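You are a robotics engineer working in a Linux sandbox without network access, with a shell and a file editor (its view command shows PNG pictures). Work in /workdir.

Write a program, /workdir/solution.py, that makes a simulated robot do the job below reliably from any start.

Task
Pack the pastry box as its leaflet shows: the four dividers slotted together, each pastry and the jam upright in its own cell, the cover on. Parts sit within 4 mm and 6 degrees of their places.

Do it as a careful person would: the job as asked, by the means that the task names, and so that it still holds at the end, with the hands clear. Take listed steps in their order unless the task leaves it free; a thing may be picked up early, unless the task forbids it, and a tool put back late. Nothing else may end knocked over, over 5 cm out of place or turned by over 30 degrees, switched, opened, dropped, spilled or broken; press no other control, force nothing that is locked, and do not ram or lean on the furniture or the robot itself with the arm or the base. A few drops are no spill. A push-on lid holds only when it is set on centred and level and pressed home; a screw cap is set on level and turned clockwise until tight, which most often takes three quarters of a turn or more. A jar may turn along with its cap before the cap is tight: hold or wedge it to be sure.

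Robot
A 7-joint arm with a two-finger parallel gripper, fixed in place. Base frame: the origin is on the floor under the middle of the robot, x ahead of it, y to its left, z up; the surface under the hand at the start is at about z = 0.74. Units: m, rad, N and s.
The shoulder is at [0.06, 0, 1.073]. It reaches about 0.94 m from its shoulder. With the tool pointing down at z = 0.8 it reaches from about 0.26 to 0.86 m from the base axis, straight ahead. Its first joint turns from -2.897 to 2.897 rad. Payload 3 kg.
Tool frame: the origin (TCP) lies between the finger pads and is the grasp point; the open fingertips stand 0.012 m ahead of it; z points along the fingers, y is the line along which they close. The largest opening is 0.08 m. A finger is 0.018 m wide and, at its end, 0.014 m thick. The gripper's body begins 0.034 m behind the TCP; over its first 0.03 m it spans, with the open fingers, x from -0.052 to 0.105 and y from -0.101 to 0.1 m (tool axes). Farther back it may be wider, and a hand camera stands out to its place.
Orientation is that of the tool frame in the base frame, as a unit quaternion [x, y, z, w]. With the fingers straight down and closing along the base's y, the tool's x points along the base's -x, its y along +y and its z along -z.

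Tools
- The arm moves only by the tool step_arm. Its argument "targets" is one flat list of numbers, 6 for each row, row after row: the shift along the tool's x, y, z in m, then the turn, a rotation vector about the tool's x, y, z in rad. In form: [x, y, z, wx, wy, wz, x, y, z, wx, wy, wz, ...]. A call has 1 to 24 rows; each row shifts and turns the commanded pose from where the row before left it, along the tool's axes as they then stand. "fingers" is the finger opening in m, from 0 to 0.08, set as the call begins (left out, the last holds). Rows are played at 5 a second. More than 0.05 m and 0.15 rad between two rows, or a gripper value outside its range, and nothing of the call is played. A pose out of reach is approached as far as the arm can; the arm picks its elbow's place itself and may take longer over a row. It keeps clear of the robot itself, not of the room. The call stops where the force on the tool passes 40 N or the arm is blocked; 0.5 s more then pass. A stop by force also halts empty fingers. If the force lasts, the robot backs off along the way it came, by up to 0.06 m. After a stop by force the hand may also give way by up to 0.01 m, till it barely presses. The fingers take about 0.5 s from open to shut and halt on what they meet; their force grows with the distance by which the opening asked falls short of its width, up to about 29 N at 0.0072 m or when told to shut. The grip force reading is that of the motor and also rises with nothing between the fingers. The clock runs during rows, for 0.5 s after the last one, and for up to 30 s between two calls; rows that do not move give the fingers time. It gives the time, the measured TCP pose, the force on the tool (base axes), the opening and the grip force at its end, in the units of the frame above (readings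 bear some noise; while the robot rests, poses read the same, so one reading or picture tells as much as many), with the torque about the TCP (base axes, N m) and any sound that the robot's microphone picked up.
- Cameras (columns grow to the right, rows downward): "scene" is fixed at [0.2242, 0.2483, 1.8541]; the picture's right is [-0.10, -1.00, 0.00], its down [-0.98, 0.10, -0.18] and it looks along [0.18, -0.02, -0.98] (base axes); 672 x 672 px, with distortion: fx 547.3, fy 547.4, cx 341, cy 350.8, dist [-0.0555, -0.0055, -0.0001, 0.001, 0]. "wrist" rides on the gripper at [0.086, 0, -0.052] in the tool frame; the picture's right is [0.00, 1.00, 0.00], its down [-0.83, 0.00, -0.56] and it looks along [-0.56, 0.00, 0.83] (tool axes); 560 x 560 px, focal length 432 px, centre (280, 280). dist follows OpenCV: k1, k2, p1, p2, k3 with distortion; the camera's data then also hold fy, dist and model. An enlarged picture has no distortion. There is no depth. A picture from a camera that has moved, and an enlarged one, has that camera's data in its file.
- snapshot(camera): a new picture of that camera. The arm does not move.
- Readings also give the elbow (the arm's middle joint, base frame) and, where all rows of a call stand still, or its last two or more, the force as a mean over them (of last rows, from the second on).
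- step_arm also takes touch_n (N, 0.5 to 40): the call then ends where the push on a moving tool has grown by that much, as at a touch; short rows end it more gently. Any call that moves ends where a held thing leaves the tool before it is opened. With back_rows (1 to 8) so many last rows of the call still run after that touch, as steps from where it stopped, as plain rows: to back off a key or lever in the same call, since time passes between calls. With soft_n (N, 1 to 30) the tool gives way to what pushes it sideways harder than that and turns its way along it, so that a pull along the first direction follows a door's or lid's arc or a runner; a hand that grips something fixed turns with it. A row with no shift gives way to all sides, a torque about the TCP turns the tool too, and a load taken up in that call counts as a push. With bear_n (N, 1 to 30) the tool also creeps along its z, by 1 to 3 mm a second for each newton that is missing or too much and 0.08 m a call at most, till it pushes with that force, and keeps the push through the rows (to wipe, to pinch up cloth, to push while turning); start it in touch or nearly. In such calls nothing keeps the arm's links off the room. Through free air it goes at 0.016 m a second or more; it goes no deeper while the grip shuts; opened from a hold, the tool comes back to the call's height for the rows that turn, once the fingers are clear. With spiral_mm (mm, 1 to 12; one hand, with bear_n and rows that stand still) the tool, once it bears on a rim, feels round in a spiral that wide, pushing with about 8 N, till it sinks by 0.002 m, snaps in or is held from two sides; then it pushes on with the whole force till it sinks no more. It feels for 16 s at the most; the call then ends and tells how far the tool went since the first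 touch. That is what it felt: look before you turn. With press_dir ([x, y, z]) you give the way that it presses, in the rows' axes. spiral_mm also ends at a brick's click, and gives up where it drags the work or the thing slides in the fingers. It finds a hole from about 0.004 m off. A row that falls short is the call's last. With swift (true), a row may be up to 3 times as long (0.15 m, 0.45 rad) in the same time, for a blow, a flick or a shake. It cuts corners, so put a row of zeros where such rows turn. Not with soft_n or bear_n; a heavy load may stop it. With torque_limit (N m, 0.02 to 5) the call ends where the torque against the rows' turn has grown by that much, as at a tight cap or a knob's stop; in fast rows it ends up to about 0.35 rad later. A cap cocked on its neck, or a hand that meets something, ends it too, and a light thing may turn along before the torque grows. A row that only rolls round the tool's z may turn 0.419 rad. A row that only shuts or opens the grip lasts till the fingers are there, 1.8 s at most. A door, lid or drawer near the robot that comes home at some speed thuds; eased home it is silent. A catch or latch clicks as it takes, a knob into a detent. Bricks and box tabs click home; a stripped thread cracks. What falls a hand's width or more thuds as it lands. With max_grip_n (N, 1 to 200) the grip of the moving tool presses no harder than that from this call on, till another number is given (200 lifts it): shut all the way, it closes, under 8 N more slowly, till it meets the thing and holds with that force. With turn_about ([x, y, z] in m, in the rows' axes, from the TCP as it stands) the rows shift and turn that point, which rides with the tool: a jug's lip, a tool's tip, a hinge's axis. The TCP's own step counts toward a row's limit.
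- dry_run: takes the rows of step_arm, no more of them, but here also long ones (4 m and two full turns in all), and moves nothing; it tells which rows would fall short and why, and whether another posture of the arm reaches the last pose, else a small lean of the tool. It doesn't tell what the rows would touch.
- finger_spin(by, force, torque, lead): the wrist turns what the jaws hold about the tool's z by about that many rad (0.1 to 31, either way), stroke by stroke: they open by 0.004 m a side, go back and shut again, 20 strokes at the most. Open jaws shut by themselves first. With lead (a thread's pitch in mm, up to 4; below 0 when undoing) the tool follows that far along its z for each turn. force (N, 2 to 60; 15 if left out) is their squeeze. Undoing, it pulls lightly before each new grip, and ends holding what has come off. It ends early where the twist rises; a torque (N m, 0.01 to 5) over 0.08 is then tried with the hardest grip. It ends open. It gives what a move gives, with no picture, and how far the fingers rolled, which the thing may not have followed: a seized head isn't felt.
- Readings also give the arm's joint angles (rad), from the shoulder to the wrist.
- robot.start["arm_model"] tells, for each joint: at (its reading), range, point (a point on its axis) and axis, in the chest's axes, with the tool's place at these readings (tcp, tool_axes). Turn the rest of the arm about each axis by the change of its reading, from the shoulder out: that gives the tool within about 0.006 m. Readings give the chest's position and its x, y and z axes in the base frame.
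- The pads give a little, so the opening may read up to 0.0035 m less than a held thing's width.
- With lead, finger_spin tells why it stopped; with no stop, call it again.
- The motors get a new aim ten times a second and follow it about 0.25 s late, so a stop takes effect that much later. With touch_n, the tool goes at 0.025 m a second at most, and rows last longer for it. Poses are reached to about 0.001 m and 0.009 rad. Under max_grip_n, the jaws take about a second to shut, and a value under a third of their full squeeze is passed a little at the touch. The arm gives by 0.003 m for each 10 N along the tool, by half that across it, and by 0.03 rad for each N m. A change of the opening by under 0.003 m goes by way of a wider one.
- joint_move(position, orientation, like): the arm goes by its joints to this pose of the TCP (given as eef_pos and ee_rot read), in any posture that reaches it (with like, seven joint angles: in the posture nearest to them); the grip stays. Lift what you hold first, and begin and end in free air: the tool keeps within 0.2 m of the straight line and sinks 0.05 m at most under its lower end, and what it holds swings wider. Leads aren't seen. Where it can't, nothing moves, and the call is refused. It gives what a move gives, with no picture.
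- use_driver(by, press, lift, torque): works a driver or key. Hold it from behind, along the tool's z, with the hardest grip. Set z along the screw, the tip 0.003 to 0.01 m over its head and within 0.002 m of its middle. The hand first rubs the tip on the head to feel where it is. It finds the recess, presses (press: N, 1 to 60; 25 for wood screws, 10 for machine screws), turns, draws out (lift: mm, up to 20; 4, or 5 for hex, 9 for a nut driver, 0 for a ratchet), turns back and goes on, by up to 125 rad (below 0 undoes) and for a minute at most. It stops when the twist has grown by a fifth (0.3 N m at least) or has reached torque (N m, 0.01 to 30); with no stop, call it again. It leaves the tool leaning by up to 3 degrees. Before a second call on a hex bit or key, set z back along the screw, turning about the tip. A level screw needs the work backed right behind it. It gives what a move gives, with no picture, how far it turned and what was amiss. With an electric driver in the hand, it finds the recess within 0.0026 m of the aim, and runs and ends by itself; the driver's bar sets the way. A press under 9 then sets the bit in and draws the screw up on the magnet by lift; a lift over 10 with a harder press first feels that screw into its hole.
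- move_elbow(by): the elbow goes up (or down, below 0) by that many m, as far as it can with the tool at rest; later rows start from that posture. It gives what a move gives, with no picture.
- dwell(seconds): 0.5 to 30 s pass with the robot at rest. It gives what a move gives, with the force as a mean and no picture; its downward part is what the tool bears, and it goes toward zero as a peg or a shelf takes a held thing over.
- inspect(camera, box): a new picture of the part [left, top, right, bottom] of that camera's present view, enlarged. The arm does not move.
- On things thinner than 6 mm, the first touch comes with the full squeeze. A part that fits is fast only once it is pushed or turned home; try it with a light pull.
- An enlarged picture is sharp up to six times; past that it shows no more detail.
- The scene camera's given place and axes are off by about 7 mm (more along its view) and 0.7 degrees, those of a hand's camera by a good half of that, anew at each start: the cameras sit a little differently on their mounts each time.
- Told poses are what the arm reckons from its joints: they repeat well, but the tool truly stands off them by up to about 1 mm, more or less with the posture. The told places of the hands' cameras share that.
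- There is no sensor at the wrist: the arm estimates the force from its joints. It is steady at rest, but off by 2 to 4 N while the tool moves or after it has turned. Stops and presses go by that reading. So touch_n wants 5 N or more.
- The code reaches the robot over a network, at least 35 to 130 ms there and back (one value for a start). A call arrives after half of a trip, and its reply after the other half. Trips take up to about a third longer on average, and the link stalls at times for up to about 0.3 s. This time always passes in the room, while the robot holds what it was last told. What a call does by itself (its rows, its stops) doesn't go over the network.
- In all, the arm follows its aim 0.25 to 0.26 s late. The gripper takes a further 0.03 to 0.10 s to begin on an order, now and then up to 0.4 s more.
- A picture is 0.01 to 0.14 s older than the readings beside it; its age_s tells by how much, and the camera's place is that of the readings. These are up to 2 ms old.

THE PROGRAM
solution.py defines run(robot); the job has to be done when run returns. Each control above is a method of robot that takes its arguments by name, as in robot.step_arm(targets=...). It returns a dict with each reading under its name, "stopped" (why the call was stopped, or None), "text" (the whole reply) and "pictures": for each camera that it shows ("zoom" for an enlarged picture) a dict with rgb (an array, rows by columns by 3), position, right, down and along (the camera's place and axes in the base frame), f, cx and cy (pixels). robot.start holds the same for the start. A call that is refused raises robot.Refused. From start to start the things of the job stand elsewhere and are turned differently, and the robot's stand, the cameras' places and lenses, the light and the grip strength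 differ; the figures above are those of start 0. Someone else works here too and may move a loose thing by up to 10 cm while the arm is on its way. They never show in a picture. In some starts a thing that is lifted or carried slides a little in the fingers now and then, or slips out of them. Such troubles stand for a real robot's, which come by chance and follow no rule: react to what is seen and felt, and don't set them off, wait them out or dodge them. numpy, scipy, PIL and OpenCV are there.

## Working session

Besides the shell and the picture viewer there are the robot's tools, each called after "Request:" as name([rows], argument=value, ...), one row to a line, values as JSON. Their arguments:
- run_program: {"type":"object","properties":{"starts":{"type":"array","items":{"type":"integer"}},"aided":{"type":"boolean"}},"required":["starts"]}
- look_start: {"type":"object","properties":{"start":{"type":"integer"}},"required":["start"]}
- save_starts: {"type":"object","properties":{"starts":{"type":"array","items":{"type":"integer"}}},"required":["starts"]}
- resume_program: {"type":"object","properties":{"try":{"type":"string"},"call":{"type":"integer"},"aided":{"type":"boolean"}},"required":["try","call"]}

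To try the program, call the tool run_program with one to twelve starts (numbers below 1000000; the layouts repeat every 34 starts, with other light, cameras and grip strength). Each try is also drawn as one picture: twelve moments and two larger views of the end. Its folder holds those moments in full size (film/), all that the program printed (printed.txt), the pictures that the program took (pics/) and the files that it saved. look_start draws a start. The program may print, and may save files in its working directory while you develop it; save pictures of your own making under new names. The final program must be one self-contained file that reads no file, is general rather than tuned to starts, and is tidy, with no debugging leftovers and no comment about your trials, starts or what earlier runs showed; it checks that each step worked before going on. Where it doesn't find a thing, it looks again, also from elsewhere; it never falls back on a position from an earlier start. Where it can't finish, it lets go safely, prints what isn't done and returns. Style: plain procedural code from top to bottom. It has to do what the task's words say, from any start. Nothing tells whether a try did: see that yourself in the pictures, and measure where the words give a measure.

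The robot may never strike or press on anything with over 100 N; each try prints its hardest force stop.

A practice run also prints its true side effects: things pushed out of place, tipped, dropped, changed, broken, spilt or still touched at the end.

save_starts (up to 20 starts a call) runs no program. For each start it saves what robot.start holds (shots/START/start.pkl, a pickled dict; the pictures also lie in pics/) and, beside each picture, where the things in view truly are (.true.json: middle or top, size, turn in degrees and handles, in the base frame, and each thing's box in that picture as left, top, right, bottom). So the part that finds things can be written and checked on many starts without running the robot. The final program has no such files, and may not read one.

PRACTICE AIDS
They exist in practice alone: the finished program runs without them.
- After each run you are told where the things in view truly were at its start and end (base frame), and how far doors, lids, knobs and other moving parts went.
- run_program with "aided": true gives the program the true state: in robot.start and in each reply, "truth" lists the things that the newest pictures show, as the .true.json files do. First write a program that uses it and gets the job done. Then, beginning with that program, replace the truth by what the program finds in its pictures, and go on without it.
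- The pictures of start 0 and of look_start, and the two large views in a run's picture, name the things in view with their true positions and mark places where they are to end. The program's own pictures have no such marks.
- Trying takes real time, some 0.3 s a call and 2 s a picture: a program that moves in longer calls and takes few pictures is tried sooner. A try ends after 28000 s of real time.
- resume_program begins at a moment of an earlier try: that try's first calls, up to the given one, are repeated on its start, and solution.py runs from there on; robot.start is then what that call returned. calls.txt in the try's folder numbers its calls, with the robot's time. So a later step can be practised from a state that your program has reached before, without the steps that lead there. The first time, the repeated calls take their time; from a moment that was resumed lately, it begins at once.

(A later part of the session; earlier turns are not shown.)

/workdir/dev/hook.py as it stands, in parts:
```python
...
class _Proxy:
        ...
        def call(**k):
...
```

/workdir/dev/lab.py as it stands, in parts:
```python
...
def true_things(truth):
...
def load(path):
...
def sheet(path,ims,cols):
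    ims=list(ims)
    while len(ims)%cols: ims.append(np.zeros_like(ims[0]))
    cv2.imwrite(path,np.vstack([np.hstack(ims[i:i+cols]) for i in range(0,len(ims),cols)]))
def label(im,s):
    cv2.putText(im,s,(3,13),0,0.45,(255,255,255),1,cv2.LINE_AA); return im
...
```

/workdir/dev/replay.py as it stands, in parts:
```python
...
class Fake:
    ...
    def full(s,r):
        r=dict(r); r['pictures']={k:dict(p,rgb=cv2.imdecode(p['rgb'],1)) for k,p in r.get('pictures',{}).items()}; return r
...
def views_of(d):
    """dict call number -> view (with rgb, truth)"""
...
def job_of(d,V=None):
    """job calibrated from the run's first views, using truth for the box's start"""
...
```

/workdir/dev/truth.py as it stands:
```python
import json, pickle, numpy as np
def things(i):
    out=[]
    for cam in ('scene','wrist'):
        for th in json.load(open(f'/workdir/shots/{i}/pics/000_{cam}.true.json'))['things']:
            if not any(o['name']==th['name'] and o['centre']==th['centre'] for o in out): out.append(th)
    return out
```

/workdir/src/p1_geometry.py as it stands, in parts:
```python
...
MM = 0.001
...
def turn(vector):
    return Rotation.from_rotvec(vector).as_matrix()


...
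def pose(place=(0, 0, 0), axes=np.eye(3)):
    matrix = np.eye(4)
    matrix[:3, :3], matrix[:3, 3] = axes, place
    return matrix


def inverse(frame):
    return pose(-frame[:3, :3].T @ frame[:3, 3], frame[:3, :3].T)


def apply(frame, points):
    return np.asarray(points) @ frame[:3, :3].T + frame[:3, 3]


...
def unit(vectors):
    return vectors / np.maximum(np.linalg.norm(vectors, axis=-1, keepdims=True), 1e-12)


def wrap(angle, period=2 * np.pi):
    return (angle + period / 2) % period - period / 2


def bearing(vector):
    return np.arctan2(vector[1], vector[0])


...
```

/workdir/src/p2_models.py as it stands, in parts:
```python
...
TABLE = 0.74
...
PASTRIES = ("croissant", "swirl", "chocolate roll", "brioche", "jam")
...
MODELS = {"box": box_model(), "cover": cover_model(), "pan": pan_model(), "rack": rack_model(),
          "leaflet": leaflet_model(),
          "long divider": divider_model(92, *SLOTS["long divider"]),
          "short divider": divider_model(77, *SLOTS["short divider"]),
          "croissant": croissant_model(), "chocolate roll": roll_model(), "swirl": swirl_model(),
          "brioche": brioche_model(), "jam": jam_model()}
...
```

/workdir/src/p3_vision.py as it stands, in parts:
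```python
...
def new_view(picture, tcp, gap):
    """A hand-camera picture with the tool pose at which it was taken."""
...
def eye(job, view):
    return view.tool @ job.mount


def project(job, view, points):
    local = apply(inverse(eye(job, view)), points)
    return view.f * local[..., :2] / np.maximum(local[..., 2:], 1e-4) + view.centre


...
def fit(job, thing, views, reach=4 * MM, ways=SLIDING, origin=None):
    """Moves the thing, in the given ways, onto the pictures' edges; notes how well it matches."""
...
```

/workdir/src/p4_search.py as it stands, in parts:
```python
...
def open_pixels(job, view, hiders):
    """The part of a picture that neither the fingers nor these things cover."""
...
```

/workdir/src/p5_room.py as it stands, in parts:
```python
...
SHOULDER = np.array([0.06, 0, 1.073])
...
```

```bash
cd /workdir && grep -v "^ *[0-9]* *[0-9]* *found" runs/020_start23/debug.txt | head -75 | cut -c1-170
```

```text
 32   61   = calibrate 10 of 13 table 0.7390 mount [-3.4 -0.1 -0.5] box@[396 358 739] m0.88 s1.00 err[-0 -1 -1] -180deg (5s)
 32   61 = get_bearings missing ['long divider', 'short divider'] (107s)
 32   61 find_missing long divider lost []
 40   97 = find_missing [] (25s)
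 40   97 fill 0 long divider ---------- real 132s
 45  106   pick_up long @[315 665 751] m0.76 s0.87 err[0 -2 -1] -0deg u-10 tip-5 across90 lean0 spin1.1 r0.71 cost0.1 gap14 
 47  109     refit approach True long @[315 665 751] m0.71 s0.91 err[0 -2 -1] -0deg moved 0.3 0.1
 47  109     refit approach True long @[315 665 751] m0.75 s0.91 err[0 -2 -1] -0deg moved 0.1 0.0
 47  109     refit approach True cover@[170 501 739] m0.73 s0.33 err[-1 -1 -1] -0deg moved 0.0 0.0
 54  119   = pick_up True gap 2.5 (12s)
 57  126   hold SLID long @[412 336 804] m0.83 s0.36 err[0 0 -1] 0deg gap 2.5 
 57  126   refit check_box True box@[395 358 739] m0.95 s0.49 err[-1 -1 -1] 0deg moved 1.0 0.1
 59  129   STOP stopped in row 2: the force on the tool changed by as much as was aske [0.4192 0.3420 0.7772] [2.2 1.2 -0.1] 0.0025
 61  132   STOP stopped in row 2: the force on the tool changed by as much as was aske [0.4182 0.3418 0.7595] [0.0 -1.0 1.2] 0.0025
 62  133   = lower True drop 0.0 off [-0.5 -0.5 0.4] F [0.1 -1.3 2.8] (8s)
 67  141     refit check_laid True box@[394 357 739] m0.95 s0.90 err[-1 -1 -1] 0deg moved 1.7 0.2
 67  141     refit check_laid True long @[408 334 752] m0.67 s0.80 err[-2 -2 -1] 0deg moved 1.0 0.1
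 67  141   = check_laid long @[408 334 752] m0.67 s0.80 err[-2 -2 -1] 0deg misfit 0.39 off [1.5 -0.1 0.0] 0.1 
 67  141 fill 1 long divider ---------- real 173s
 67  141   = side_step True 
 70  147   = side_step True 
 70  147   pick_up long @[272 621 741] m0.88 s0.93 err[1 -2 -1] -1deg tilt93 u-42 tip-5 across90 lean3 spin1.1 r0.67 cost2.6 gap31 TUMBLED90 PARK[0.315 0.597] t90
 72  150     refit approach True long @[271 622 741] m0.89 s0.68 err[-0 -1 -1] -0deg tilt93 moved 0.8 0.1
 72  150     refit approach True long @[271 622 741] m0.86 s0.93 err[0 -1 -1] -0deg tilt93 moved 0.3 0.0
 72  150     refit approach True cover@[170 501 739] m0.73 s0.49 err[-1 -1 -1] -0deg moved 0.1 0.1
 80  162   = pick_up True gap 19.4 (12s)
 83  170     hold  long @[314 597 795] m0.50 s0.57 err[-1 -1 -2] 1deg tilt98 gap 19.4 
 85  174     TRUE long divider now [0.314, 0.597, 0.747] 135.0 55 nearest old 5 mm
 94  188     STOP stopped in row 3: the force on the tool changed by as much as was aske [0.3158 0.5969 0.7571] [-2.9 -0.1 0.1] 0.0025
100  194   = stand_up True gap 2.5 long @[316 597 804] m0.50 s0.57 err[-1 0 -1] 0deg (31s)
102  199   hold SLID long @[379 379 805] m0.77 s0.37 err[-2 -2 0] 0deg gap 2.5 CHANGED 0.7 0.3
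102  199   refit check_box True box@[394 357 739] m0.95 s0.34 err[-1 -1 -1] 0deg moved 0.2 0.0
104  203   STOP stopped in row 4: the force on the tool changed by as much as was aske [0.3785 0.3790 0.7592] [0.7 -3.7 -0.2] 0.0025
105  204   = lower True drop 0.0 off [0.1 0.3 0.6] F [-0.2 -4.2 1.5] (6s)
110  212     refit check_laid True box@[395 357 739] m0.93 s0.77 err[-0 -1 -1] 0deg moved 0.9 0.0
110  212     refit check_laid True long @[381 379 752] m0.81 s0.77 err[-0 -2 -1] -0deg moved 1.0 0.2
110  212   = check_laid long @[381 379 752] m0.81 s0.77 err[-0 -2 -1] -0deg misfit 0.32 off [-1.2 -0.3 0.0] -0.1 
110  212 fill 2 short divider ---------- real 238s
113  218   pick_up short@[372 652 751] m0.82 s0.85 err[1 -2 -1] -0deg u0 tip-5 across90 lean0 spin1.2 r0.72 cost0.0 gap14 
115  222     refit approach True short@[372 652 751] m0.78 s0.92 err[1 -2 -1] -0deg moved 0.3 0.1
115  222     refit approach True short@[372 652 751] m0.86 s0.92 err[1 -2 -1] -0deg moved 0.1 0.0
122  232   = pick_up True gap 2.5 (8s)
124  235   hold SLID short@[423 372 806] m0.82 s0.36 err[2 -4 2] 0deg gap 2.5 CHANGED 3.3 0.9
124  235   refit check_box True box@[394 357 739] m0.93 s0.27 err[-1 -1 -1] 0deg moved 0.5 0.0
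126  237   hold  short@[421 375 804] m0.47 s0.36 err[2 -4 1] 0deg tilt179 gap 2.5 
126  237   refit check_box True box@[394 357 739] m0.85 s0.23 err[-1 -1 -1] 0deg moved 0.2 0.0
128  240   STOP stopped in row 2: the force on the tool changed by as much as was aske [0.4190 0.3779 0.7821] [-1.0 0.7 1.8] 0.0025
130  243   STOP stopped in row 1: the force on the tool changed by as much as was aske [0.4179 0.3785 0.7767] [-2.3 -0.8 0.2] 0.0025
132  245   STOP stopped in row 1: the force on the tool changed by as much as was aske [0.4193 0.3773 0.7745] [-0.5 -0.8 1.3] 0.0025
134  248   STOP stopped in row 1: the force on the tool changed by as much as was aske [0.4168 0.3771 0.7746] [0.0 0.8 -0.9] 0.0025
136  250   STOP stopped in row 1: the force on the tool changed by as much as was aske [0.4186 0.3782 0.7751] [0.1 0.6 -1.2] 0.0025
138  252   STOP stopped in row 1: the force on the tool changed by as much as was aske [0.4178 0.3796 0.7747] [1.4 -2.9 2.9] 0.0025
140  255   STOP stopped in row 1: the force on the tool changed by as much as was aske [0.4193 0.3762 0.7741] [-0.8 -0.5 1.5] 0.0025
141  256   = lower False drop 0.0 off [0.6 -1.9 55.3] F [1.7 1.0 0.7] (16s)
143  258   hold SLID short@[418 378 800] m0.84 s0.36 err[0 -1 -3] -0deg tilt173 gap 2.5 CHANGED 5.2 1.1
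143  258   refit check_box True box@[393 357 739] m0.87 s0.24 err[-2 -1 -1] -0deg moved 0.8 0.1
145  260   hold  short@[419 375 803] m0.84 s0.36 err[-0 -2 -3] -0deg tilt174 gap 2.5 
145  260   refit check_box True box@[393 357 739] m0.91 s0.38 err[-2 -1 -1] -0deg moved 0.4 0.0
147  264   STOP stopped in row 2: the force on the tool changed by as much as was aske [0.4193 0.3751 0.7747] [0.4 0.3 2.7] 0.0025
147  264   TRUE long divider now [0.403, 0.345, 0.744] 33.0 90 nearest old 14 mm
149  266   STOP stopped in row 1: the force on the tool changed by as much as was aske [0.4184 0.3754 0.7716] [2.2 0.9 1.8] 0.0025
151  269   STOP stopped in row 1: the force on the tool changed by as much as was aske [0.4204 0.3732 0.7700] [-3.1 -0.9 -0.9] 0.0025
153  271   STOP stopped in row 1: the force on the tool changed by as much as was aske [0.4187 0.3753 0.7715] [-3.3 0.5 0.5] 0.0025
155  273   STOP stopped in row 1: the force on the tool changed by as much as was aske [0.4195 0.3749 0.7740] [-0.4 0.4 0.1] 0.0025
157  276   STOP stopped in row 1: the force on the tool changed by as much as was aske [0.4183 0.3769 0.7742] [-4.0 0.0 0.4] 0.0025
159  278   STOP stopped in row 2: the force on the tool changed by as much as was aske [0.4211 0.3739 0.7685] [2.5 0.6 0.4] 0.0025
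160  280   TRUE long divider now [0.387, 0.369, 0.744] -146.0 90 nearest old 12 mm
160  280   = lower False drop 0.0 off [1.1 -1.2 45.3] F [1.6 1.6 -2.8] (18s)
162  282   hold SLID short@[420 375 804] m0.84 s0.39 err[-0 -2 -3] -0deg tilt174 gap 2.5 
162  282   refit check_box True box@[394 356 739] m0.91 s0.38 err[-1 -1 -1] -0deg moved 0.6 0.0
164  286   STOP stopped in row 3: the force on the tool changed by as much as was aske [0.4197 0.3746 0.7673] [1.5 0.7 -0.9] 0.0025
165  287   = lower True drop 0.0 off [0.5 0.4 2.0] F [-0.2 0.2 5.4] (4s)
170  295     refit check_laid True box@[394 357 739] m0.96 s0.63 err[-0 -1 -1] 0deg moved 0.7 0.2
170  295     refit check_laid True short@[420 374 752] m0.69 s0.84 err[0 -3 -4] -0deg moved 0.8 0.4
170  295   = check_laid short@[420 374 752] m0.69 s0.84 err[0 -3 -4] -0deg misfit 0.20 off [0.8 0.2 -0.0] -0.4 
```

```bash
cd /workdir && ls runs/020_start23 runs/020_start23/film; cat runs/020_start23/printed.txt | tail -5
```

```text
runs/020_start23:
calls.pkl
calls.txt
debug.txt
film
film.png
pics
printed.txt
solution.py

runs/020_start23/film:
00_0s.png
01_44s.png
02_103s.png
03_170s.png
04_235s.png
05_326s.png
06_458s.png
07_650s.png
08_850s.png
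09_1055s.png
10_1232s.png
11_1421s.png
Stopped: the chocolate roll did not get into its place
Not in place: swirl, chocolate roll, brioche, jam, brioche, chocolate roll, croissant, cover
```

```bash
cd /workdir && cat dev/slips.py; python dev/slips.py 0 2>&1 | tail -50
```

```text
import glob,re,sys,collections
S=collections.defaultdict(lambda:[0,0,0,[]])
for d in sorted(sum([glob.glob('/workdir/runs/%s*/debug.txt'%a) for a in sys.argv[1:]],[])):
    cur=None
    for l in open(d):
        m=re.search(r'  pick_up (\w+)[ ]?@.* tip(\S+) across(\S+)',l)
        if m:
            ac=int(m.group(3))%180; cur=(m.group(1),'tumbled' if 'TUMBLED' in l else 'tip%s'%m.group(2)+(' ac%d'%ac if m.group(1) in('choco','crois') else '')); new=1; slid=0
        if not cur: continue
        if ('= pick_up True' in l or 'left the tool' in l) and new: S[cur][0]+=1; new=0
        if 'left the tool' in l: S[cur][2]+=1; S[cur][3].append(d.split('/')[-2].replace('_start','.')); cur=None
        elif 'CHANGED' in l and not slid and float(l.split('CHANGED')[1].split()[0])>1.8: S[cur][1]+=1; slid=1
for k in sorted(S): print(k,'n %d slid %d out %d'%tuple(S[k][:3]),' '.join(S[k][3]))
('brioc', 'tip27') n 39 slid 1 out 1 015.1
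('choco', 'tip17 ac90') n 22 slid 1 out 7 015.6 015.9 020.0 020.10 020.10 020.3 020.8
('choco', 'tip20 ac0') n 20 slid 3 out 3 012.2 015.5 015.5
('choco', 'tumbled') n 12 slid 2 out 0 
('cover', 'tip55') n 8 slid 0 out 0 
('crois', 'tip14 ac60') n 1 slid 0 out 0 
('crois', 'tip14 ac70') n 2 slid 0 out 0 
('crois', 'tip16 ac90') n 41 slid 12 out 1 015.5
('crois', 'tip5 ac30') n 1 slid 0 out 1 020.7
('jam', 'tip22') n 21 slid 5 out 0 
('jam', 'tip32') n 2 slid 1 out 0 
('long', 'tip-1') n 31 slid 1 out 0 
('long', 'tip-5') n 4 slid 0 out 0 
('long', 'tumbled') n 1 slid 0 out 0 
('short', 'tip-1') n 14 slid 0 out 0 
('short', 'tip-5') n 23 slid 3 out 0 
('swirl', 'tip21') n 27 slid 9 out 0 
```

```bash
cd /workdir && cat dev/lab.py dev/replay.py | head -120; python - <<'E'
import pickle
L=pickle.load(open('runs/020_start23/calls.pkl','rb'))
print(L[53][0],L[53][1].keys(),L[53][2].keys()); print(L[53][2].get('truth',[None])[0])
E
```

```text
import glob, pickle, sys, time, os
for _f in sorted(glob.glob('/workdir/src/p*.py')): exec(compile(open(_f).read(),_f,'exec'))
np.set_printoptions(precision=4,suppress=True,linewidth=200)
NAMES={'pastry box':'box','box cover':'cover','pastry pan':'pan','leaflet':'leaflet','long divider':'long divider','short divider':'short divider','mini chocolate roll':'chocolate roll','mini cinnamon swirl':'swirl','mini croissant':'croissant','mini brioche':'brioche','mini jam pot':'jam'}
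def true_things(truth):
    out=[]
    for t in truth:
        k=NAMES.get(t['name'])
        if not k: continue
        c=np.array(t['centre']); R=turn(np.radians(t['yaw'])*Z)
        if k in DIVIDERS:
            P=pose(c,R@turn(np.pi/2*X) if 45<t['tilt']<135 else R)
        elif k=='leaflet': P=pose([c[0],c[1],.74]-R[:,1]*.0965,R)@MODELS[k].rests[0]
        else: P=pose([c[0],c[1],t['foot_top_z'][0]],R)
        out.append(new_thing(k,P))
    S=sorted([t for t in out if t.kind=='short divider'],key=lambda t:np.hypot(t.pose[0,3]-.06,t.pose[1,3]))
    if len(S)==2 and abs(spread(S[0].pose,S[1].pose)-.03)<.003 and S[0].pose[2,3]<.7525:
        y=unit(S[1].pose[:3,3]-S[0].pose[:3,3]); a=bearing(S[0].pose[:3,0]); y2=level(a+np.pi/2)
        if y2@y<0: y2=-y2
        c=(S[0].pose[:3,3]+S[1].pose[:3,3])/2-.03*y2; c[2]=.74
        out.append(new_thing('rack',pose(c,np.c_[np.cross(y2,Z),y2,Z])))
    return out
def load(path):
    L=pickle.load(open(path,'rb')); V=[]; T=[]
    for l in L:
        for t in l['truth'] or []:
            if not any(t['name']==u['name'] and np.linalg.norm(np.array(t['centre'])-u['centre'])<.003 for u in T): T.append(t)
        if l['tag']=='scene' or l['pic']['position'][2]>1.35: continue
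        v=new_view(l['pic'],l['pose'][0],l['gap']); v.tag=l['tag']; v.rgb=l['pic']['rgb']; V.append(v)
    job=SimpleNamespace(mount=MOUNT.copy(),things=[],doubt=.004,table=.74,mistakes=[],neutral=np.median([v.usual[1] for v in V if v.tag=='survey'] or [.17]))
    return job,V,true_things(T)
def calibrated(path):
    job,V,T=load(path); box=[t for t in T if t.kind=='box'][0]; b=new_thing('box',box.pose.copy())
    job.q=calibrate(job,b,[v for v in V if v.tag in('cal','survey')]); job.doubt=.001; job.table=b.pose[2,3]; job.box=b
    return job,V,T
def draw(job,view,things,scale=1,crop=None,size=None,base=None):
    im=(view.rgb if base is None else base)[:,:,::-1].copy(); o=np.zeros(2)
    if crop is not None:
        c=project(job,view,crop[0][None])[0]; r=crop[1]*view.f/np.linalg.norm(crop[0]-eye(job,view)[:3,3]); scale=size/(2*r); o=c-r
        im=cv2.warpAffine(im,np.array([[scale,0,-o[0]*scale],[0,scale,-o[1]*scale]]),(size,size),flags=cv2.INTER_CUBIC)
    elif scale!=1: im=cv2.warpAffine(im,np.array([[scale,0,0],[0,scale,0.]]),(int(560*scale),)*2,flags=cv2.INTER_LINEAR)
    for t in things:
        rows=visible_edges(job,t,view); ok=in_sight(job,view,rows[:,:3],t)
        for p in (project(job,view,rows[ok,:3])-o)*scale: cv2.circle(im,tuple(np.int32(p*8)),8,(255,255,0),-1,cv2.LINE_AA,3)
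    return im
def sheet(path,ims,cols):
    ims=list(ims)
    while len(ims)%cols: ims.append(np.zeros_like(ims[0]))
    cv2.imwrite(path,np.vstack([np.hstack(ims[i:i+cols]) for i in range(0,len(ims),cols)]))
def label(im,s):
    cv2.putText(im,s,(3,13),0,0.45,(255,255,255),1,cv2.LINE_AA); return im
def err(t,u):
    per=MODELS[t.kind].period
    return np.round(np.r_[(t.pose[:3,3]-u.pose[:3,3])*1000,np.degrees(wrap(bearing(t.pose[:3,0])-bearing(u.pose[:3,0]),per)) if per else 0],1)
exec(open('/workdir/dev/replay.py').read())
# usage: exec after lab.py; replay(run_dir, stop_at_call) -> job at that call (raises Stop inside)
class Stop(BaseException): pass
class Fake:
    replay=1
    class Refused(Exception): pass
    def __init__(s,d,stop=10**9):
        s.L=pickle.load(open(d+'/calls.pkl','rb')); s.i=0; s.stop=stop; s.start=s.full(s.L[0][2])
    def full(s,r):
        r=dict(r); r['pictures']={k:dict(p,rgb=cv2.imdecode(p['rgb'],1)) for k,p in r.get('pictures',{}).items()}; return r
    def __getattr__(s,name):
        def call(**k):
            s.i+=1
            if s.i>s.stop or s.i>=len(s.L): raise Stop()
            n,k0,r=s.L[s.i]
            if n!=name: print('DIVERGED at',s.i,n,name); raise Stop()
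            return s.full(r)
        return call
def rundir(x): return '/workdir/runs/'+x if os.path.isdir('/workdir/runs/'+x) else sorted(glob.glob('/workdir/runs/%s*'%x))[-1] if not os.path.isdir(x) else x
def views_of(d):
    """dict call number -> view (with rgb, truth)"""
    L=pickle.load(open(rundir(d)+'/calls.pkl','rb')); V={}; last=L[0][2]
    for i,(n,k,r) in enumerate(L):
        if 'eef_pos' in r: last=r
        if n=='snapshot' and 'wrist' in r['pictures']:
            p=dict(r['pictures']['wrist']); p['rgb']=cv2.imdecode(p['rgb'],1)
            v=new_view(p,last['eef_pos'],last['finger_gap']); v.rgb=p['rgb']; v.truth=r.get('truth'); v.n=i; V[i]=v
    return V
def job_of(d,V=None):
    """job calibrated from the run's first views, using truth for the box's start"""
    V=V or views_of(d); first=[V[k] for k in sorted(V)[:13]]
    T=[]
    for v in first:
        for t in v.truth or []:
            if not any(t['name']==u['name'] and np.linalg.norm(np.array(t['centre'])-u['centre'])<.003 for u in T): T.append(t)
    T=true_things(T); box=[t for t in T if t.kind=='box'][0]
    job=SimpleNamespace(mount=MOUNT.copy(),things=[],doubt=.004,table=.74,mistakes=[],held=None,lost=[],neutral=np.median([v.usual[1] for v in first[:5]]))
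    b=new_thing('box',box.pose.copy()); job.q=calibrate(job,b,first); job.doubt=.001; job.box=b
    return job,V,T
snapshot dict_keys(['camera']) dict_keys(['stopped', 'text', 'taken', 'truth', 'pictures'])
{'name': 'pastry box', 'centre': [0.396, 0.359, 0.752], 'size': [0.204, 0.174, 0.025], 'yaw': -146.0, 'tilt': 0, 'foot_top_z': [0.74, 0.765]}
```

```bash
cd /workdir && cat > dev/slides.py <<'E'
# true slides of held things in the tool frame, between consecutive looks of one carry
import sys,glob,pickle,collections,numpy as np
from scipy.spatial.transform import Rotation as R
S=collections.defaultdict(list); runs=collections.defaultdict(list)
for d in sorted(sum([glob.glob('/workdir/runs/%s*/calls.pkl'%a) for a in sys.argv[1:]],[])):
    L=pickle.load(open(d,'rb')); last=None; prev=None; name=d.split('/')[-2].replace('_start','.')
    for i,(n,k,r) in enumerate(L):
        if 'eef_pos' in r:
            last=r
            if r['finger_force']<2 or k.get('fingers',0)>0:
                if prev and r.get('stopped') and 'left the tool' in r['stopped']: runs[name].append('%s:OUT'%prev[0][5:9])
                prev=None
        if n=='snapshot' and last and last['finger_force']>=2 and last['finger_gap']<.06 and r.get('truth'):
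            A=R.from_quat(last['ee_rot']).as_matrix(); p=np.array(last['eef_pos'])
            C=[u for u in r['truth'] if np.linalg.norm(np.array(u['centre'])-p)<.06 and u['name'] not in('pastry box','pastry pan')]
            if prev: C=[u for u in C if u['name']==prev[0]]
            if not C: continue
            u=min(C,key=lambda u:np.linalg.norm(np.array(u['centre'])-p))
            loc=A.T@(np.array(u['centre'])-p)*1000; t=min(u['tilt'],180-u['tilt'])
            if prev:
                dd=loc-prev[1]; S[u['name']].append(np.r_[dd,t-prev[2]])
                if np.linalg.norm(dd)>2 or abs(t-prev[2])>2: runs[name].append('%s:%d(%.0f,%.0f,t%d)'%(u['name'].replace('mini ','')[:4],i,dd[0],dd[2],t-prev[2]))
            prev=(u['name'],loc,t)
    runs[name]
for k,v in runs.items(): print(k,' '.join(v))
E
python dev/slides.py 01 02 | cut -c1-420
```

```text
012.2 cinn:157(-0,-0,t12) choc:OUT jam :313(-0,-1,t3) jam :359(0,-2,t4) jam :425(0,4,t0) jam :442(-4,1,t-2) jam :463(0,5,t1) jam :475(1,-2,t4) jam :540(-1,-1,t3) jam :583(0,-1,t3) jam :588(0,-1,t3)
012.5 cinn:158(-3,0,t5) cinn:160(0,-0,t-3)
012.6 croi:149(-1,1,t6) cinn:171(0,-1,t4) brio:575(0,1,t3)
012.9 brio:197(0,1,t5)
015.0 
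015.1 cinn:161(-0,-1,t5) choc:182(-2,1,t1) cinn:309(1,-0,t0)
015.10 
015.13 cinn:310(-0,0,t8)
015.16 
015.5 cinn:166(-3,1,t4) choc:191(-1,1,t0) choc:OUT choc:OUT croi:OUT
015.6 cinn:165(1,0,t3) choc:OUT
015.9 choc:OUT brio:243(-1,0,t5) cinn:329(-0,0,t8) croi:369(1,1,t3) croi:373(-0,0,t3)
020.0 choc:184(-0,1,t3) choc:OUT choc:292(0,1,t23) choc:322(0,1,t4) choc:374(-1,-0,t41) choc:404(0,-1,t12) choc:406(-0,0,t-12) choc:463(-0,0,t36) choc:493(1,0,t65) choc:613(0,-1,t34) choc:615(1,1,t-10)
020.10 long:54(-0,0,t0) shor:77(2,0,t-6) shor:124(0,0,t4) choc:OUT choc:236(-0,1,t3) choc:OUT
020.17 shor:104(1,-0,t-6) shor:127(0,-1,t-17)
020.23 long:83(2,0,t-2) shor:143(-1,0,t6) choc:282(1,0,t3) choc:332(1,0,t49) choc:361(-2,-1,t1) brio:399(-2,1,t15) brio:401(0,-0,t-14) choc:537(2,1,t-29) cinn:596(0,1,t4) cinn:598(-0,1,t4) croi:639(1,-0,t0)
020.3 long:80(-0,-0,t-6) cinn:187(-2,0,t5) choc:OUT choc:336(-0,0,t-4)
020.4 long:83(0,-1,t-7) croi:154(-1,2,t31) croi:216(-1,-1,t15) croi:230(1,-3,t1) croi:232(1,1,t-5) croi:256(1,-2,t8) croi:261(1,-2,t7) croi:263(1,-1,t-3) croi:287(0,0,t4) croi:292(1,-3,t9) croi:297(1,-3,t3) croi:299(-0,-0,t-6) croi:324(-1,-0,t6) croi:352(-2,-3,t15) croi:354(0,-0,t-4) croi:379(3,-6,t20) croi:405(4,-5,t20) croi:431(-0,0,t6) croi:441(2,-2,t7) croi:443(-0,-0,t-6) croi:469(1,-2,t13) croi:471(-0,1,t-5) cro
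020.7 croi:OUT croi:357(1,1,t8)
020.8 choc:OUT
```

```bash
cd /workdir && grep -h " hold " runs/020_start*/debug.txt | grep -v "long\|short\|cover" | awk '{$1="";$2="";print}' | sed 's/@\[[^]]*\]//' | cut -c1-90 | sort -k2,3 | awk '{k=($2=="SLID")?"S":"n"; if(k=="S") print}' | head -60; echo; grep -h " hold  " runs/020_start*/debug.txt | grep -v "long\|short\|cover" | sed 's/.*hold  \(....\).* m\([0-9.]*\) s.*/\1 \2/' | sort | awk '{a[$1]=a[$1]" "$2} END{for(k in a) print k,a[k]}'
```

```text
  hold SLID brioc m0.65 s0.70 err[-0 -0 0] gap 17.9
  hold SLID brioc m0.71 s0.66 err[-1 -1 -2] tilt15 gap 18.0 CHANGED 10.1 16.5
  hold SLID brioc m0.73 s0.70 err[-2 -0 0] tilt2 gap 17.6
  hold SLID brioc m0.74 s0.63 err[-1 -1 -2] tilt1 gap 18.0
  hold SLID brioc m0.80 s0.73 err[-2 1 -3] tilt2 gap 18.4
  hold SLID choco m0.46 s0.74 err[-1 1 -2] 7deg tilt130 gap 48.3
  hold SLID choco m0.52 s0.80 err[-3 1 -1] -4deg tilt10 gap 50.0
  hold SLID choco m0.68 s0.86 err[-3 0 -3] -5deg tilt10 gap 50.4 CHANGED 5.8 7.8
  hold SLID choco m0.69 s0.90 err[-2 -2 -1] -4deg tilt8 gap 50.8 CHANGED 13.3 6.9
  hold SLID choco m0.75 s0.89 err[-1 1 -0] 2deg tilt3 gap 34.4
  hold SLID choco m0.76 s0.39 err[7 8 -2] -1deg tilt129 gap 47.3 CHANGED 9.1 10.2
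  hold SLID choco m0.77 s0.88 err[-2 2 -0] 1deg tilt2 gap 34.7 CHANGED 2.2 3.2
  hold SLID choco m0.77 s0.89 err[-1 0 -0] 1deg tilt2 gap 34.4
  hold SLID choco m0.80 s0.73 err[-0 -0 0] -1deg gap 45.9
  hold SLID choco m0.81 s0.74 err[-1 -0 -0] -1deg gap 46.1
  hold SLID choco m0.82 s0.36 err[-0 6 -2] -4deg tilt151 gap 47.9 CHANGED 5.1 12.1
  hold SLID choco m0.82 s0.80 err[-1 -1 0] -1deg tilt3 gap 46.0
  hold SLID choco m0.83 s0.74 err[-1 -0 -1] -1deg gap 46.4
  hold SLID choco m0.85 s0.74 err[-1 -1 0] -1deg gap 46.1
  hold SLID crois m0.54 s0.87 err[-1 -0 2] 3deg tilt31 gap 35.1
  hold SLID crois m0.56 s0.78 err[-0 2 1] 15deg tilt8 gap 36.1
  hold SLID crois m0.58 s0.87 err[1 3 3] -5deg tilt16 gap 35.7 CHANGED 8.6 17.2
  hold SLID crois m0.59 s0.82 err[1 5 -4] -5deg tilt20 gap 36.6 CHANGED 3.8 0.7
  hold SLID crois m0.60 s0.83 err[-0 -0 0] -2deg tilt8 gap 35.4
  hold SLID crois m0.61 s0.82 err[-1 -0 -2] -4deg tilt13 gap 36.0
  hold SLID crois m0.61 s0.82 err[0 -0 -0] -2deg tilt4 gap 35.7
  hold SLID crois m0.61 s0.83 err[-0 1 -3] -5deg tilt13 gap 35.7
  hold SLID crois m0.61 s0.83 err[0 0 -1] -6deg tilt15 gap 35.7 CHANGED 2.8 5.6
  hold SLID crois m0.62 s0.82 err[-0 -1 0] -1deg tilt6 gap 35.7
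  hold SLID crois m0.62 s0.83 err[1 6 -4] -4deg tilt20 gap 36.6 CHANGED 2.7 2.8
  hold SLID crois m0.62 s0.85 err[-1 -0 -0] -3deg tilt15 gap 36.0
  hold SLID crois m0.64 s0.86 err[2 2 2] -1deg tilt6 gap 35.4 CHANGED 5.8 10.6
  hold SLID crois m0.65 s0.85 err[1 5 -3] -5deg tilt16 gap 35.7 CHANGED 5.6 10.8
  hold SLID crois m0.67 s0.82 err[-1 1 -1] -4deg tilt8 gap 35.7
  hold SLID crois m0.67 s0.82 err[0 1 -2] -4deg tilt13 gap 35.4 CHANGED 1.5 5.8
  hold SLID crois m0.70 s0.82 err[-1 -0 -1] -1deg tilt1 gap 35.6
  hold SLID crois m0.70 s0.82 err[1 3 -3] -6deg tilt14 gap 36.0 CHANGED 5.4 7.8
  hold SLID crois m0.72 s0.89 err[-0 -0 -1] -0deg tilt1 gap 36.2
  hold SLID crois m0.73 s0.82 err[0 4 -3] -4deg tilt15 gap 35.4 CHANGED 4.8 8.5
  hold SLID crois m0.75 s0.82 err[1 4 -2] -6deg tilt16 gap 36.0 CHANGED 5.6 11.1
  hold SLID crois m0.75 s0.83 err[-1 -0 -1] -1deg gap 35.6
  hold SLID crois m0.75 s0.84 err[-262 55 56] 131deg gap 36.4
  hold SLID jam m0.86 s0.77 err[-0 -1 -2] gap 38.5 CHANGED 5.5 1.8
  hold SLID swirl m0.76 s0.79 err[-2 -2 -2] tilt4 gap 40.0 CHANGED 2.3 6.8
  hold SLID swirl m0.86 s0.83 err[-1 -0 -2] tilt5 gap 40.1 CHANGED 1.9 7.1

brio  0.63 0.67 0.71 0.71 0.72 0.74 0.75 0.76 0.78 0.81
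croi  0.52 0.59 0.60 0.60 0.60 0.61 0.61 0.61 0.62 0.62 0.63 0.64 0.66 0.68 0.68 0.69 0.69 0.70 0.70 0.70 0.70 0.71 0.72 0.72 0.73 0.73 0.74 0.74 0.75 0.75
swir  0.63 0.67 0.70 0.71 0.73 0.77 0.77 0.79 0.82 0.82 0.84
jam@  0.60 0.70 0.76 0.76 0.78 0.79 0.79 0.84
choc  0.46 0.58 0.67 0.67 0.69 0.72 0.72 0.73 0.73 0.76 0.76 0.77 0.82 0.82 0.82 0.83 0.84 0.85
```

```bash
cd /workdir && awk '$1>=140 && $1<=235' runs/020_start4/debug.txt | grep -v "refit approach\|check_box" | cut -c1-165 | head -50
```

```text
143  277   pick_up crois@[508 112 740] m0.83 s0.82 err[1 -0 0] -0deg u0 tip16 across90 lean0 spin-0.9 r0.46 cost1.6 gap53 
151  291     refit take_hold True crois@[507 112 740] m0.75 s0.39 err[0 0 0] 6deg moved 0.4 7.1
152  292   = pick_up True gap 35.1 (9s)
154  297   hold SLID crois@[168 397 795] m0.54 s0.87 err[-1 -0 2] 3deg tilt31 gap 35.1 
156  302   = lower True drop 7.9 off [0.8 1.0 1.4] F [2.7 2.7 3.7] 
159  304     refit check_laid True box@[238 438 740] m0.92 s0.48 err[-0 -1 0] 0deg moved 0.4 0.1
159  304     refit check_laid True crois@[176 404 743] m0.50 s0.92 err[2 8 -7] -1deg tilt34 moved 10.7 5.3
162  309     refit check_laid True box@[238 438 740] m0.92 s0.53 err[0 -1 0] 0deg moved 0.4 0.0
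162  309     refit check_laid True crois@[175 404 743] m0.59 s0.87 err[1 8 -7] -2deg tilt34 moved 1.8 0.8
162  309     lose crois@[175 404 743] m0.59 s0.87 err[1 8 -7] -2deg tilt34
162  309   = check_laid crois@[175 404 743] m0.59 s0.87 err[1 8 -7] -2deg tilt34 aside 
162  309 find_missing croissant lost ['croissant']
168  320   found crois@[295 206 757] m0.70 s1.00 err[107 -184 -14] -67deg tilt34 TUMBLED107
168  320 = find_missing ['chocolate roll'] (48s)
168  320 fill 4 croissant ---------- real 352s
168  320   = side_step True 
175  367   = side_step True 
175  367   pick_up crois@[523 372 741] m0.77 s0.99 err[-0 -1 0] 0deg u0 tip16 across90 lean14 spin1.4 r0.59 cost2.2 gap53 PARK[0.501 0.345] t0
181  384     STOP stopped in row 4: the force on the tool changed by as much as was aske [0.5212 0.3720 0.7693] [1.5 1.2 0.9] 0.0531
181  384     TRUE mini croissant now [0.467, 0.301, 0.757] -62.0 0 nearest old 91 mm
184  392   = pick_up False gap 52.8 (13s)
184  392 fill 4 croissant ---------- real 423s
184  392   = side_step True 
188  404   refit refresh False crois@[523 372 741] m0.10 s0.99 err[56 71 0] 1deg moved 0.0 0.0
188  404   lose crois@[523 372 741] m0.10 s0.99 err[56 71 0] 1deg
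188  404 find_missing croissant lost ['croissant']
196  419   found crois@[468 301 741] m0.78 s0.99 err[1 -0 0] 0deg 
196  419 = find_missing ['chocolate roll'] (9s)
196  419 fill 4 croissant ---------- real 441s
200  430   refit refresh True crois@[299 209 757] m0.60 s0.39 err[-182 -86 -5] 60deg moved 4.3 2.0
200  430   pick_up crois@[467 301 741] m0.81 s0.99 err[0 0 0] -0deg u0 tip16 across90 lean0 spin-1.7 r0.51 cost1.6 gap53 
208  443     refit take_hold True crois@[467 302 741] m0.70 s0.82 err[0 1 0] 0deg moved 0.7 0.8
209  445   = pick_up True gap 35.7 (10s)
211  450   hold  crois@[168 396 796] m0.64 s0.82 err[-0 0 1] -1deg gap 35.7 
213  453   STOP stopped in row 2: the force on the tool changed by as much as was aske [0.1687 0.3961 0.8092] [0.4 -2.0 -2.0] 0.036
214  454   = lower False drop 7.4 off [-0.2 -0.7 70.8] F [-0.1 -0.1 -0.9] 
216  456   hold SLID crois@[167 396 795] m0.62 s0.85 err[-1 -0 -0] -3deg tilt15 gap 36.0 
218  459   STOP stopped in row 2: the force on the tool changed by as much as was aske [0.1674 0.3961 0.8020] [-0.1 -2.6 1.9] 0.036
219  461   = lower False drop 7.4 off [-0.2 -0.3 63.3] F [-0.6 1.0 2.5] 
223  464   hold SLID crois@[167 396 795] m0.61 s0.82 err[-1 -0 -2] -4deg tilt13 gap 36.0 
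225  468   STOP stopped in row 2: the force on the tool changed by as much as was aske [0.1687 0.3963 0.8006] [0.7 -1.7 1.3] 0.036
226  469   = lower False drop 7.4 off [0.2 -0.8 61.5] F [1.5 -0.6 2.1] (4s)
226  469   put_away held
230  475     hold SLID crois@[91 504 797] m0.70 s0.82 err[1 3 -3] -6deg tilt14 gap 36.0 CHANGED 5.4 7.8
232  477     hold  crois@[89 500 795] m0.71 s0.82 err[1 4 -3] -6deg tilt9 gap 36.0 
234  481     = lower True drop 0.0 off [-0.4 -0.1 0.1] F [2.3 -0.7 0.8] 
```

```bash
cd /workdir && cat > dev/pics.py <<'E'
# python dev/pics.py RUN size call... -> view/a.png (plain pictures)
import sys; exec(open('/workdir/dev/lab.py').read())
V=views_of(sys.argv[1]); S=int(sys.argv[2]); ims=[]
for c in sys.argv[3:]:
    k=min((k for k in V if k>=int(c)),default=max(V)); ims.append(label(cv2.resize(V[k].rgb[:,:,::-1],(S,S),interpolation=cv2.INTER_AREA).copy(),str(k)))
sheet('/workdir/view/a.png',ims,min(len(ims),max(1,1400//S)))
E
python dev/pics.py 020_start4 340 145 151 154 159
```

```text
(no output)
```

View /workdir/view/a.png

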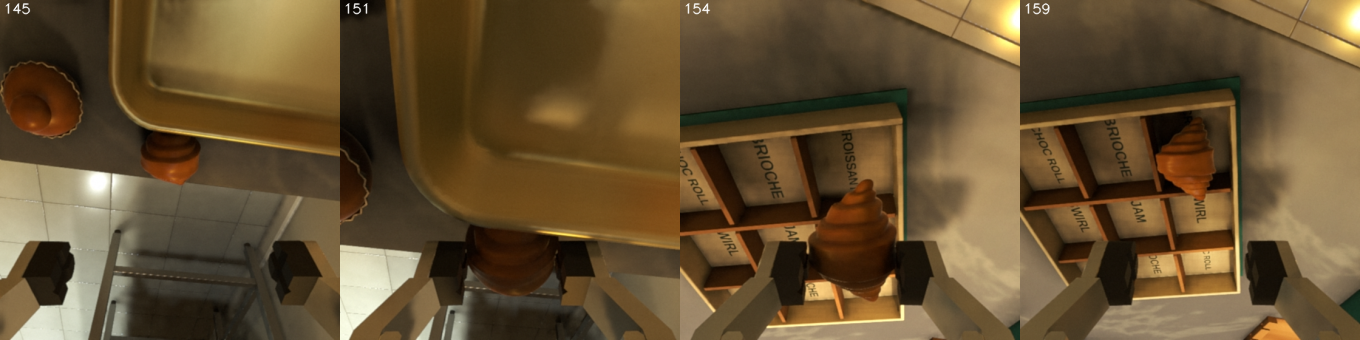

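```bash
cd /workdir && cat > dev/t31.py <<'E'
# pairs (gripped view, later held view) of pastries with the true slide; dumps to view/pairs.pkl
exec(open('/workdir/dev/lab.py').read())
out=[]
for d in sorted(sum([glob.glob('/workdir/runs/%s*/calls.pkl'%a) for a in sys.argv[1:]],[])):
    d=os.path.dirname(d); L=pickle.load(open(d+'/calls.pkl','rb'))
    if len(L)<150: continue
    V=views_of(d)
    try: job,V,T=job_of(d,V)
    except Exception: continue
    last=None; first=None
    for i,(n,k,r) in enumerate(L):
        if 'eef_pos' in r:
            last=r
            if r['finger_force']<2 or k.get('fingers',0)>0: first=None
        if i in V and last['finger_force']>=2 and .012<last['finger_gap']<.06 and r.get('truth'):
            p=np.array(last['eef_pos']); C=[u for u in r['truth'] if np.linalg.norm(np.array(u['centre'])-p)<.05 and u['name'].startswith('mini')]
            if not C: continue
            u=min(C,key=lambda u:np.linalg.norm(np.array(u['centre'])-p)); v=V[i]; v.tcp=pose(p,Rotation.from_quat(last['ee_rot']).as_matrix()); v.u=u
            if first is None:
                first=v if u['foot_top_z'][0]<.746 and u['tilt']<4 else False
            elif first and u['name']==first.u['name']:
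                sl=lambda w:SimpleNamespace(rgb=w.rgb,tool=w.tool,gap=w.gap,f=w.f,centre=w.centre,tcp=w.tcp,u=w.u,n=w.n)
                out.append((os.path.basename(d),job.mount,sl(first),sl(v)))
pickle.dump(out,open('/workdir/view/pairs.pkl','wb')); print(len(out))
E
time python dev/t31.py 015 019 020
```

```text
155
real	0m30.123s
user	0m34.513s
sys	0m1.738s
```

```bash
cd /workdir && cat > dev/t32.py <<'E'
exec(open('/workdir/dev/lab.py').read())
from scipy.spatial import ConvexHull
P=pickle.load(open('/workdir/view/pairs.pkl','rb'))
def mk(w):
    v=new_view(dict(rgb=w.rgb,right=X,down=Y,along=Z,f=w.f,cx=w.centre[0]+.5,cy=w.centre[1]+.5),w.tool[:3,3],w.gap); v.tool=w.tool; return v
def skin(job,thing,view):
    camera=eye(job,view); pix=np.mgrid[0:560:4,0:560:4].reshape(2,-1).T
    pix=pix[(open_pixels(job,view,[])>open_pixels(job,view,[thing]))[pix[:,1],pix[:,0]]]
    local=inverse(thing.pose)@camera
    rays=np.c_[(pix-view.centre)/view.f,np.ones(len(pix))]@local[:3,:3].T; depth=np.full(len(pix),np.inf)
    for points,_ in MODELS[thing.kind].lumps:
        eq=ConvexHull(points).equations; sl=rays@eq[:,:3].T; t=-(eq[:,:3]@local[:3,3]+eq[:,3]-0.8*MM)/sl
        a=np.where(sl<0,t,-np.inf).max(1); b=np.where(sl>0,t,np.inf).min(1)
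        depth=np.minimum(depth,np.where(a<b,a,np.inf))
    ok=np.isfinite(depth)
    return apply(thing.pose,local[:3,3]+rays[ok]*depth[ok,None])
def details(view):
    m=cv2.GaussianBlur(view.maps,(0,0),1.2)
    steep=np.minimum(np.hypot(cv2.Sobel(m,cv2.CV_32F,0,1),cv2.Sobel(m,cv2.CV_32F,1,0)).sum(2),0.6)
    return cv2.GaussianBlur(steep,(0,0),1.5)-cv2.GaussianBlur(steep,(0,0),6)
def slide(job,thing,a,b):
    pts=skin(job,thing,a); da,db=details(a),details(b)
    get=lambda d,px:cv2.remap(d,px.astype(np.float32),None,cv2.INTER_LINEAR)
    ref=get(da,project(job,a,pts)[None])[0]; ref=unit(ref-ref.mean())
    local=apply(inverse(a.tool),pts)-10*MM*Z; best=np.zeros(3); 
    def score(S):
        c,s=np.cos(S[:,2:]),np.sin(S[:,2:])
        q=np.dstack([c*local[:,0]+s*local[:,2]+S[:,:1],np.broadcast_to(local[:,1],(len(S),len(local))),c*local[:,2]-s*local[:,0]+S[:,1:2]+10*MM])
        g=get(db,project(job,b,apply(b.tool,q))); return unit(g-g.mean(1,keepdims=True))@ref
    still=score(np.zeros((1,3)))[0]
    for step,n in ((1,(4,4,8)),(0.4,(2,2,2)),(0.15,(2,2,2))):
        S=best+np.array(list(itertools.product(*[range(-k,k+1) for k in n])))*step*np.array([1.3*MM,1.3*MM,0.06])
        sc=score(S); i=np.argmax(sc-0.004*np.linalg.norm(S/[MM,MM,0.05],axis=1)); best=S[i]
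    return best,sc[i],still
rows=[]
for name,mount,a,b in P:
    if name.startswith(('020_start4','020_start23')) and a.n>200: continue
    job=SimpleNamespace(mount=mount,things=[],doubt=.001,table=.74)
    t=true_things([a.u])[0]; va,vb=mk(a),mk(b); job.things=[t]
    fit(job,t,[va],2*MM)
    s,c,c0=slide(job,t,va,vb)
    M=pose(10*MM*Z+[s[0],0,s[1]],turn(s[2]*Y))@pose(-10*MM*Z); now=vb.tool@M@inverse(va.tool)@t.pose
    cen=np.r_[0,0,a.u['size'][2]/2]
    est=(apply(inverse(vb.tool)@now,cen)-apply(inverse(va.tool)@t.pose,cen))/MM
    tru=(apply(inverse(b.tcp),b.u['centre'])-apply(inverse(a.tcp),a.u['centre']))/MM
    rows.append((t.kind,name[2:].replace('_start','.'),b.n,c0,c,est[0],est[2],np.degrees(s[2]),np.degrees(np.arccos(min(1,now[2,2]))),tru[0],tru[2],b.u['tilt']))
for k in PASTRIES:
    R=[r for r in rows if r[0]==k]; A=np.array([r[3:] for r in R])
    print(k,len(R),'corr',np.percentile(A[:,1],[0,10,50]).round(2),'err x z tilt sd',np.std(A[:,2]-A[:,6]).round(1),np.std(A[:,3]-A[:,7]).round(1),np.std(A[:,5]-A[:,8]).round(1))
    for r in R:
        if r[-1]>4 or abs(r[7])>4 or np.hypot(r[5]-r[9],r[6]-r[10])>1.7: print('   %s %d c0 %.2f c %.2f est %.1f %.1f %.0f tilt %.0f | true %.1f %.1f tilt %d'%r[1:])
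E
time python dev/t32.py
```

```text
croissant 24 corr [0.26 0.31 0.61] err x z tilt sd 1.0 0.7 1.7
   5.9 373 c0 0.15 c 0.37 est -0.0 1.7 3 tilt 2 | true 0.7 1.3 tilt 7
   0.4 154 c0 -0.01 c 0.26 est 2.7 -0.5 -26 tilt 26 | true -0.7 1.8 tilt 31
   0.7 357 c0 0.03 c 0.30 est 1.8 -0.6 -6 tilt 6 | true 0.8 0.7 tilt 8
swirl 27 corr [0.32 0.51 0.64] err x z tilt sd 0.7 0.5 0.4
   5.1 161 c0 0.32 c 0.32 est -0.0 0.0 0 tilt 5 | true -0.2 -0.3 tilt 5
   5.13 310 c0 0.63 c 0.64 est 0.5 -0.2 1 tilt 7 | true -0.4 -0.4 tilt 8
   5.5 166 c0 0.23 c 0.71 est -3.2 1.6 4 tilt 4 | true -2.6 0.9 tilt 4
   5.5 170 c0 -0.01 c 0.66 est -3.5 1.9 8 tilt 3 | true -4.2 1.3 tilt 3
   5.5 172 c0 0.00 c 0.64 est -3.5 1.9 8 tilt 1 | true -3.6 2.0 tilt 1
   5.9 329 c0 0.64 c 0.64 est 0.3 -0.0 1 tilt 8 | true -0.2 0.4 tilt 8
   0.3 187 c0 0.21 c 0.67 est -0.9 0.4 5 tilt 6 | true -2.4 0.3 tilt 5
   0.3 189 c0 0.22 c 0.67 est -1.1 0.6 5 tilt 2 | true -2.3 -0.1 tilt 3
chocolate roll 21 corr [0.27 0.52 0.61] err x z tilt sd 0.9 0.5 1.4
   5.1 182 c0 0.59 c 0.61 est -0.1 0.3 0 tilt 0 | true -1.9 0.6 tilt 1
   5.5 191 c0 0.66 c 0.66 est 0.4 -0.2 0 tilt 0 | true -1.4 0.5 tilt 0
   0.7 298 c0 0.52 c 0.55 est -0.4 -1.0 -4 tilt 4 | true -0.1 0.2 tilt 0
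brioche 22 corr [0.39 0.42 0.5 ] err x z tilt sd 0.5 0.7 1.2
   5.9 241 c0 0.44 c 0.49 est -1.0 1.4 -1 tilt 0 | true -0.4 -0.2 tilt 0
   5.9 243 c0 0.43 c 0.46 est -0.8 1.3 2 tilt 8 | true -0.9 0.2 tilt 5
   0.17 211 c0 0.58 c 0.62 est 0.7 0.7 5 tilt 5 | true 0.4 0.4 tilt 1
   0.8 277 c0 0.47 c 0.50 est -1.1 1.5 3 tilt 3 | true -0.0 -0.4 tilt 0
jam 11 corr [0.4  0.49 0.62] err x z tilt sd 0.7 0.8 1.1
   0.0 225 c0 0.48 c 0.52 est -0.0 2.2 4 tilt 4 | true -0.3 -0.1 tilt 0
real	0m16.662s
user	0m28.201s
sys	0m2.138s
```

```bash
cd /workdir && cat dev/ed.py; cat > dev/t33.py <<'E'
# coverage of the three surveys on all layouts: which pastries are not in sight in any view
exec(open('/workdir/dev/lab.py').read())
exec(open('/workdir/dev/truth.py').read().split('if __name__')[0]) if 0 else None
import json
def layout(i):
    T=[]
    for f in glob.glob('/workdir/shots/%d/pics/*.true.json'%i):
        J=json.load(open(f)); J=J if isinstance(J,list) else J.get('things',J)
        for t in J:
            if 'centre' in t and not any(t['name']==u['name'] and np.linalg.norm(np.array(t['centre'])-u['centre'])<.003 for u in T): T.append(t)
    return true_things(T)
R=[]
for i in range(34):
    s=pickle.load(open('/workdir/shots/%d/start.pkl'%i,'rb')); sc=s['pictures']['scene']
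    aim=sc['position']+np.array(sc['along'])*(TABLE-sc['position'][2])/sc['along'][2]; side=bearing(aim-SHOULDER)
    T=layout(i)
    for t in T:
        if t.kind in PASTRIES:
            d=t.pose[:3,3]-SHOULDER; R.append((np.hypot(*d[:2]),wrap(bearing(d)-side),i,t.kind))
A=np.array([r[:2] for r in R]); print(len(R),np.percentile(A[:,0],[0,1,5,50,95,100]),np.percentile(A[:,1],[0,1,5,50,95,100]))
print([(round(r[0],2),round(r[1],2),r[2],r[3][:4]) for r in sorted(R)[:14]])
E
python dev/t33.py; python dev/pics.py 020_start10 280 3 6 9 11 14
```

```text
def sub(path,*pairs):
    p='/workdir/'+path; s=open(p).read()
    for a,b in zip(pairs[::2],pairs[1::2]):
        assert s.count(a)==1,(path,s.count(a),a[:80])
        s=s.replace(a,b)
    open(p,'w').write(s)
def between(path,a,b,new):
    p='/workdir/'+path; s=open(p).read(); i=s.index(a); j=s.index(b,i+1) if b else len(s)
    open(p,'w').write(s[:i]+new+s[j:])
305 [0.3122 0.3276 0.3705 0.5923 0.8214 0.8876] [-0.9144 -0.8658 -0.7608 -0.3755  0.1173  0.3334]
[(np.float64(0.31), np.float64(-0.38), 4, 'choc'), (np.float64(0.31), np.float64(-0.28), 18, 'brio'), (np.float64(0.33), np.float64(-0.17), 20, 'brio'), (np.float64(0.33), np.float64(-0.25), 14, 'croi'), (np.float64(0.33), np.float64(-0.24), 31, 'croi'), (np.float64(0.35), np.float64(-0.56), 10, 'brio'), (np.float64(0.35), np.float64(-0.55), 20, 'jam'), (np.float64(0.35), np.float64(0.17), 21, 'swir'), (np.float64(0.35), np.float64(0.09), 0, 'croi'), (np.float64(0.35), np.float64(0.1), 18, 'brio'), (np.float64(0.35), np.float64(0.15), 10, 'jam'), (np.float64(0.36), np.float64(0.1), 1, 'choc'), (np.float64(0.36), np.float64(-0.72), 4, 'brio'), (np.float64(0.36), np.float64(-0.4), 1, 'croi')]
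```

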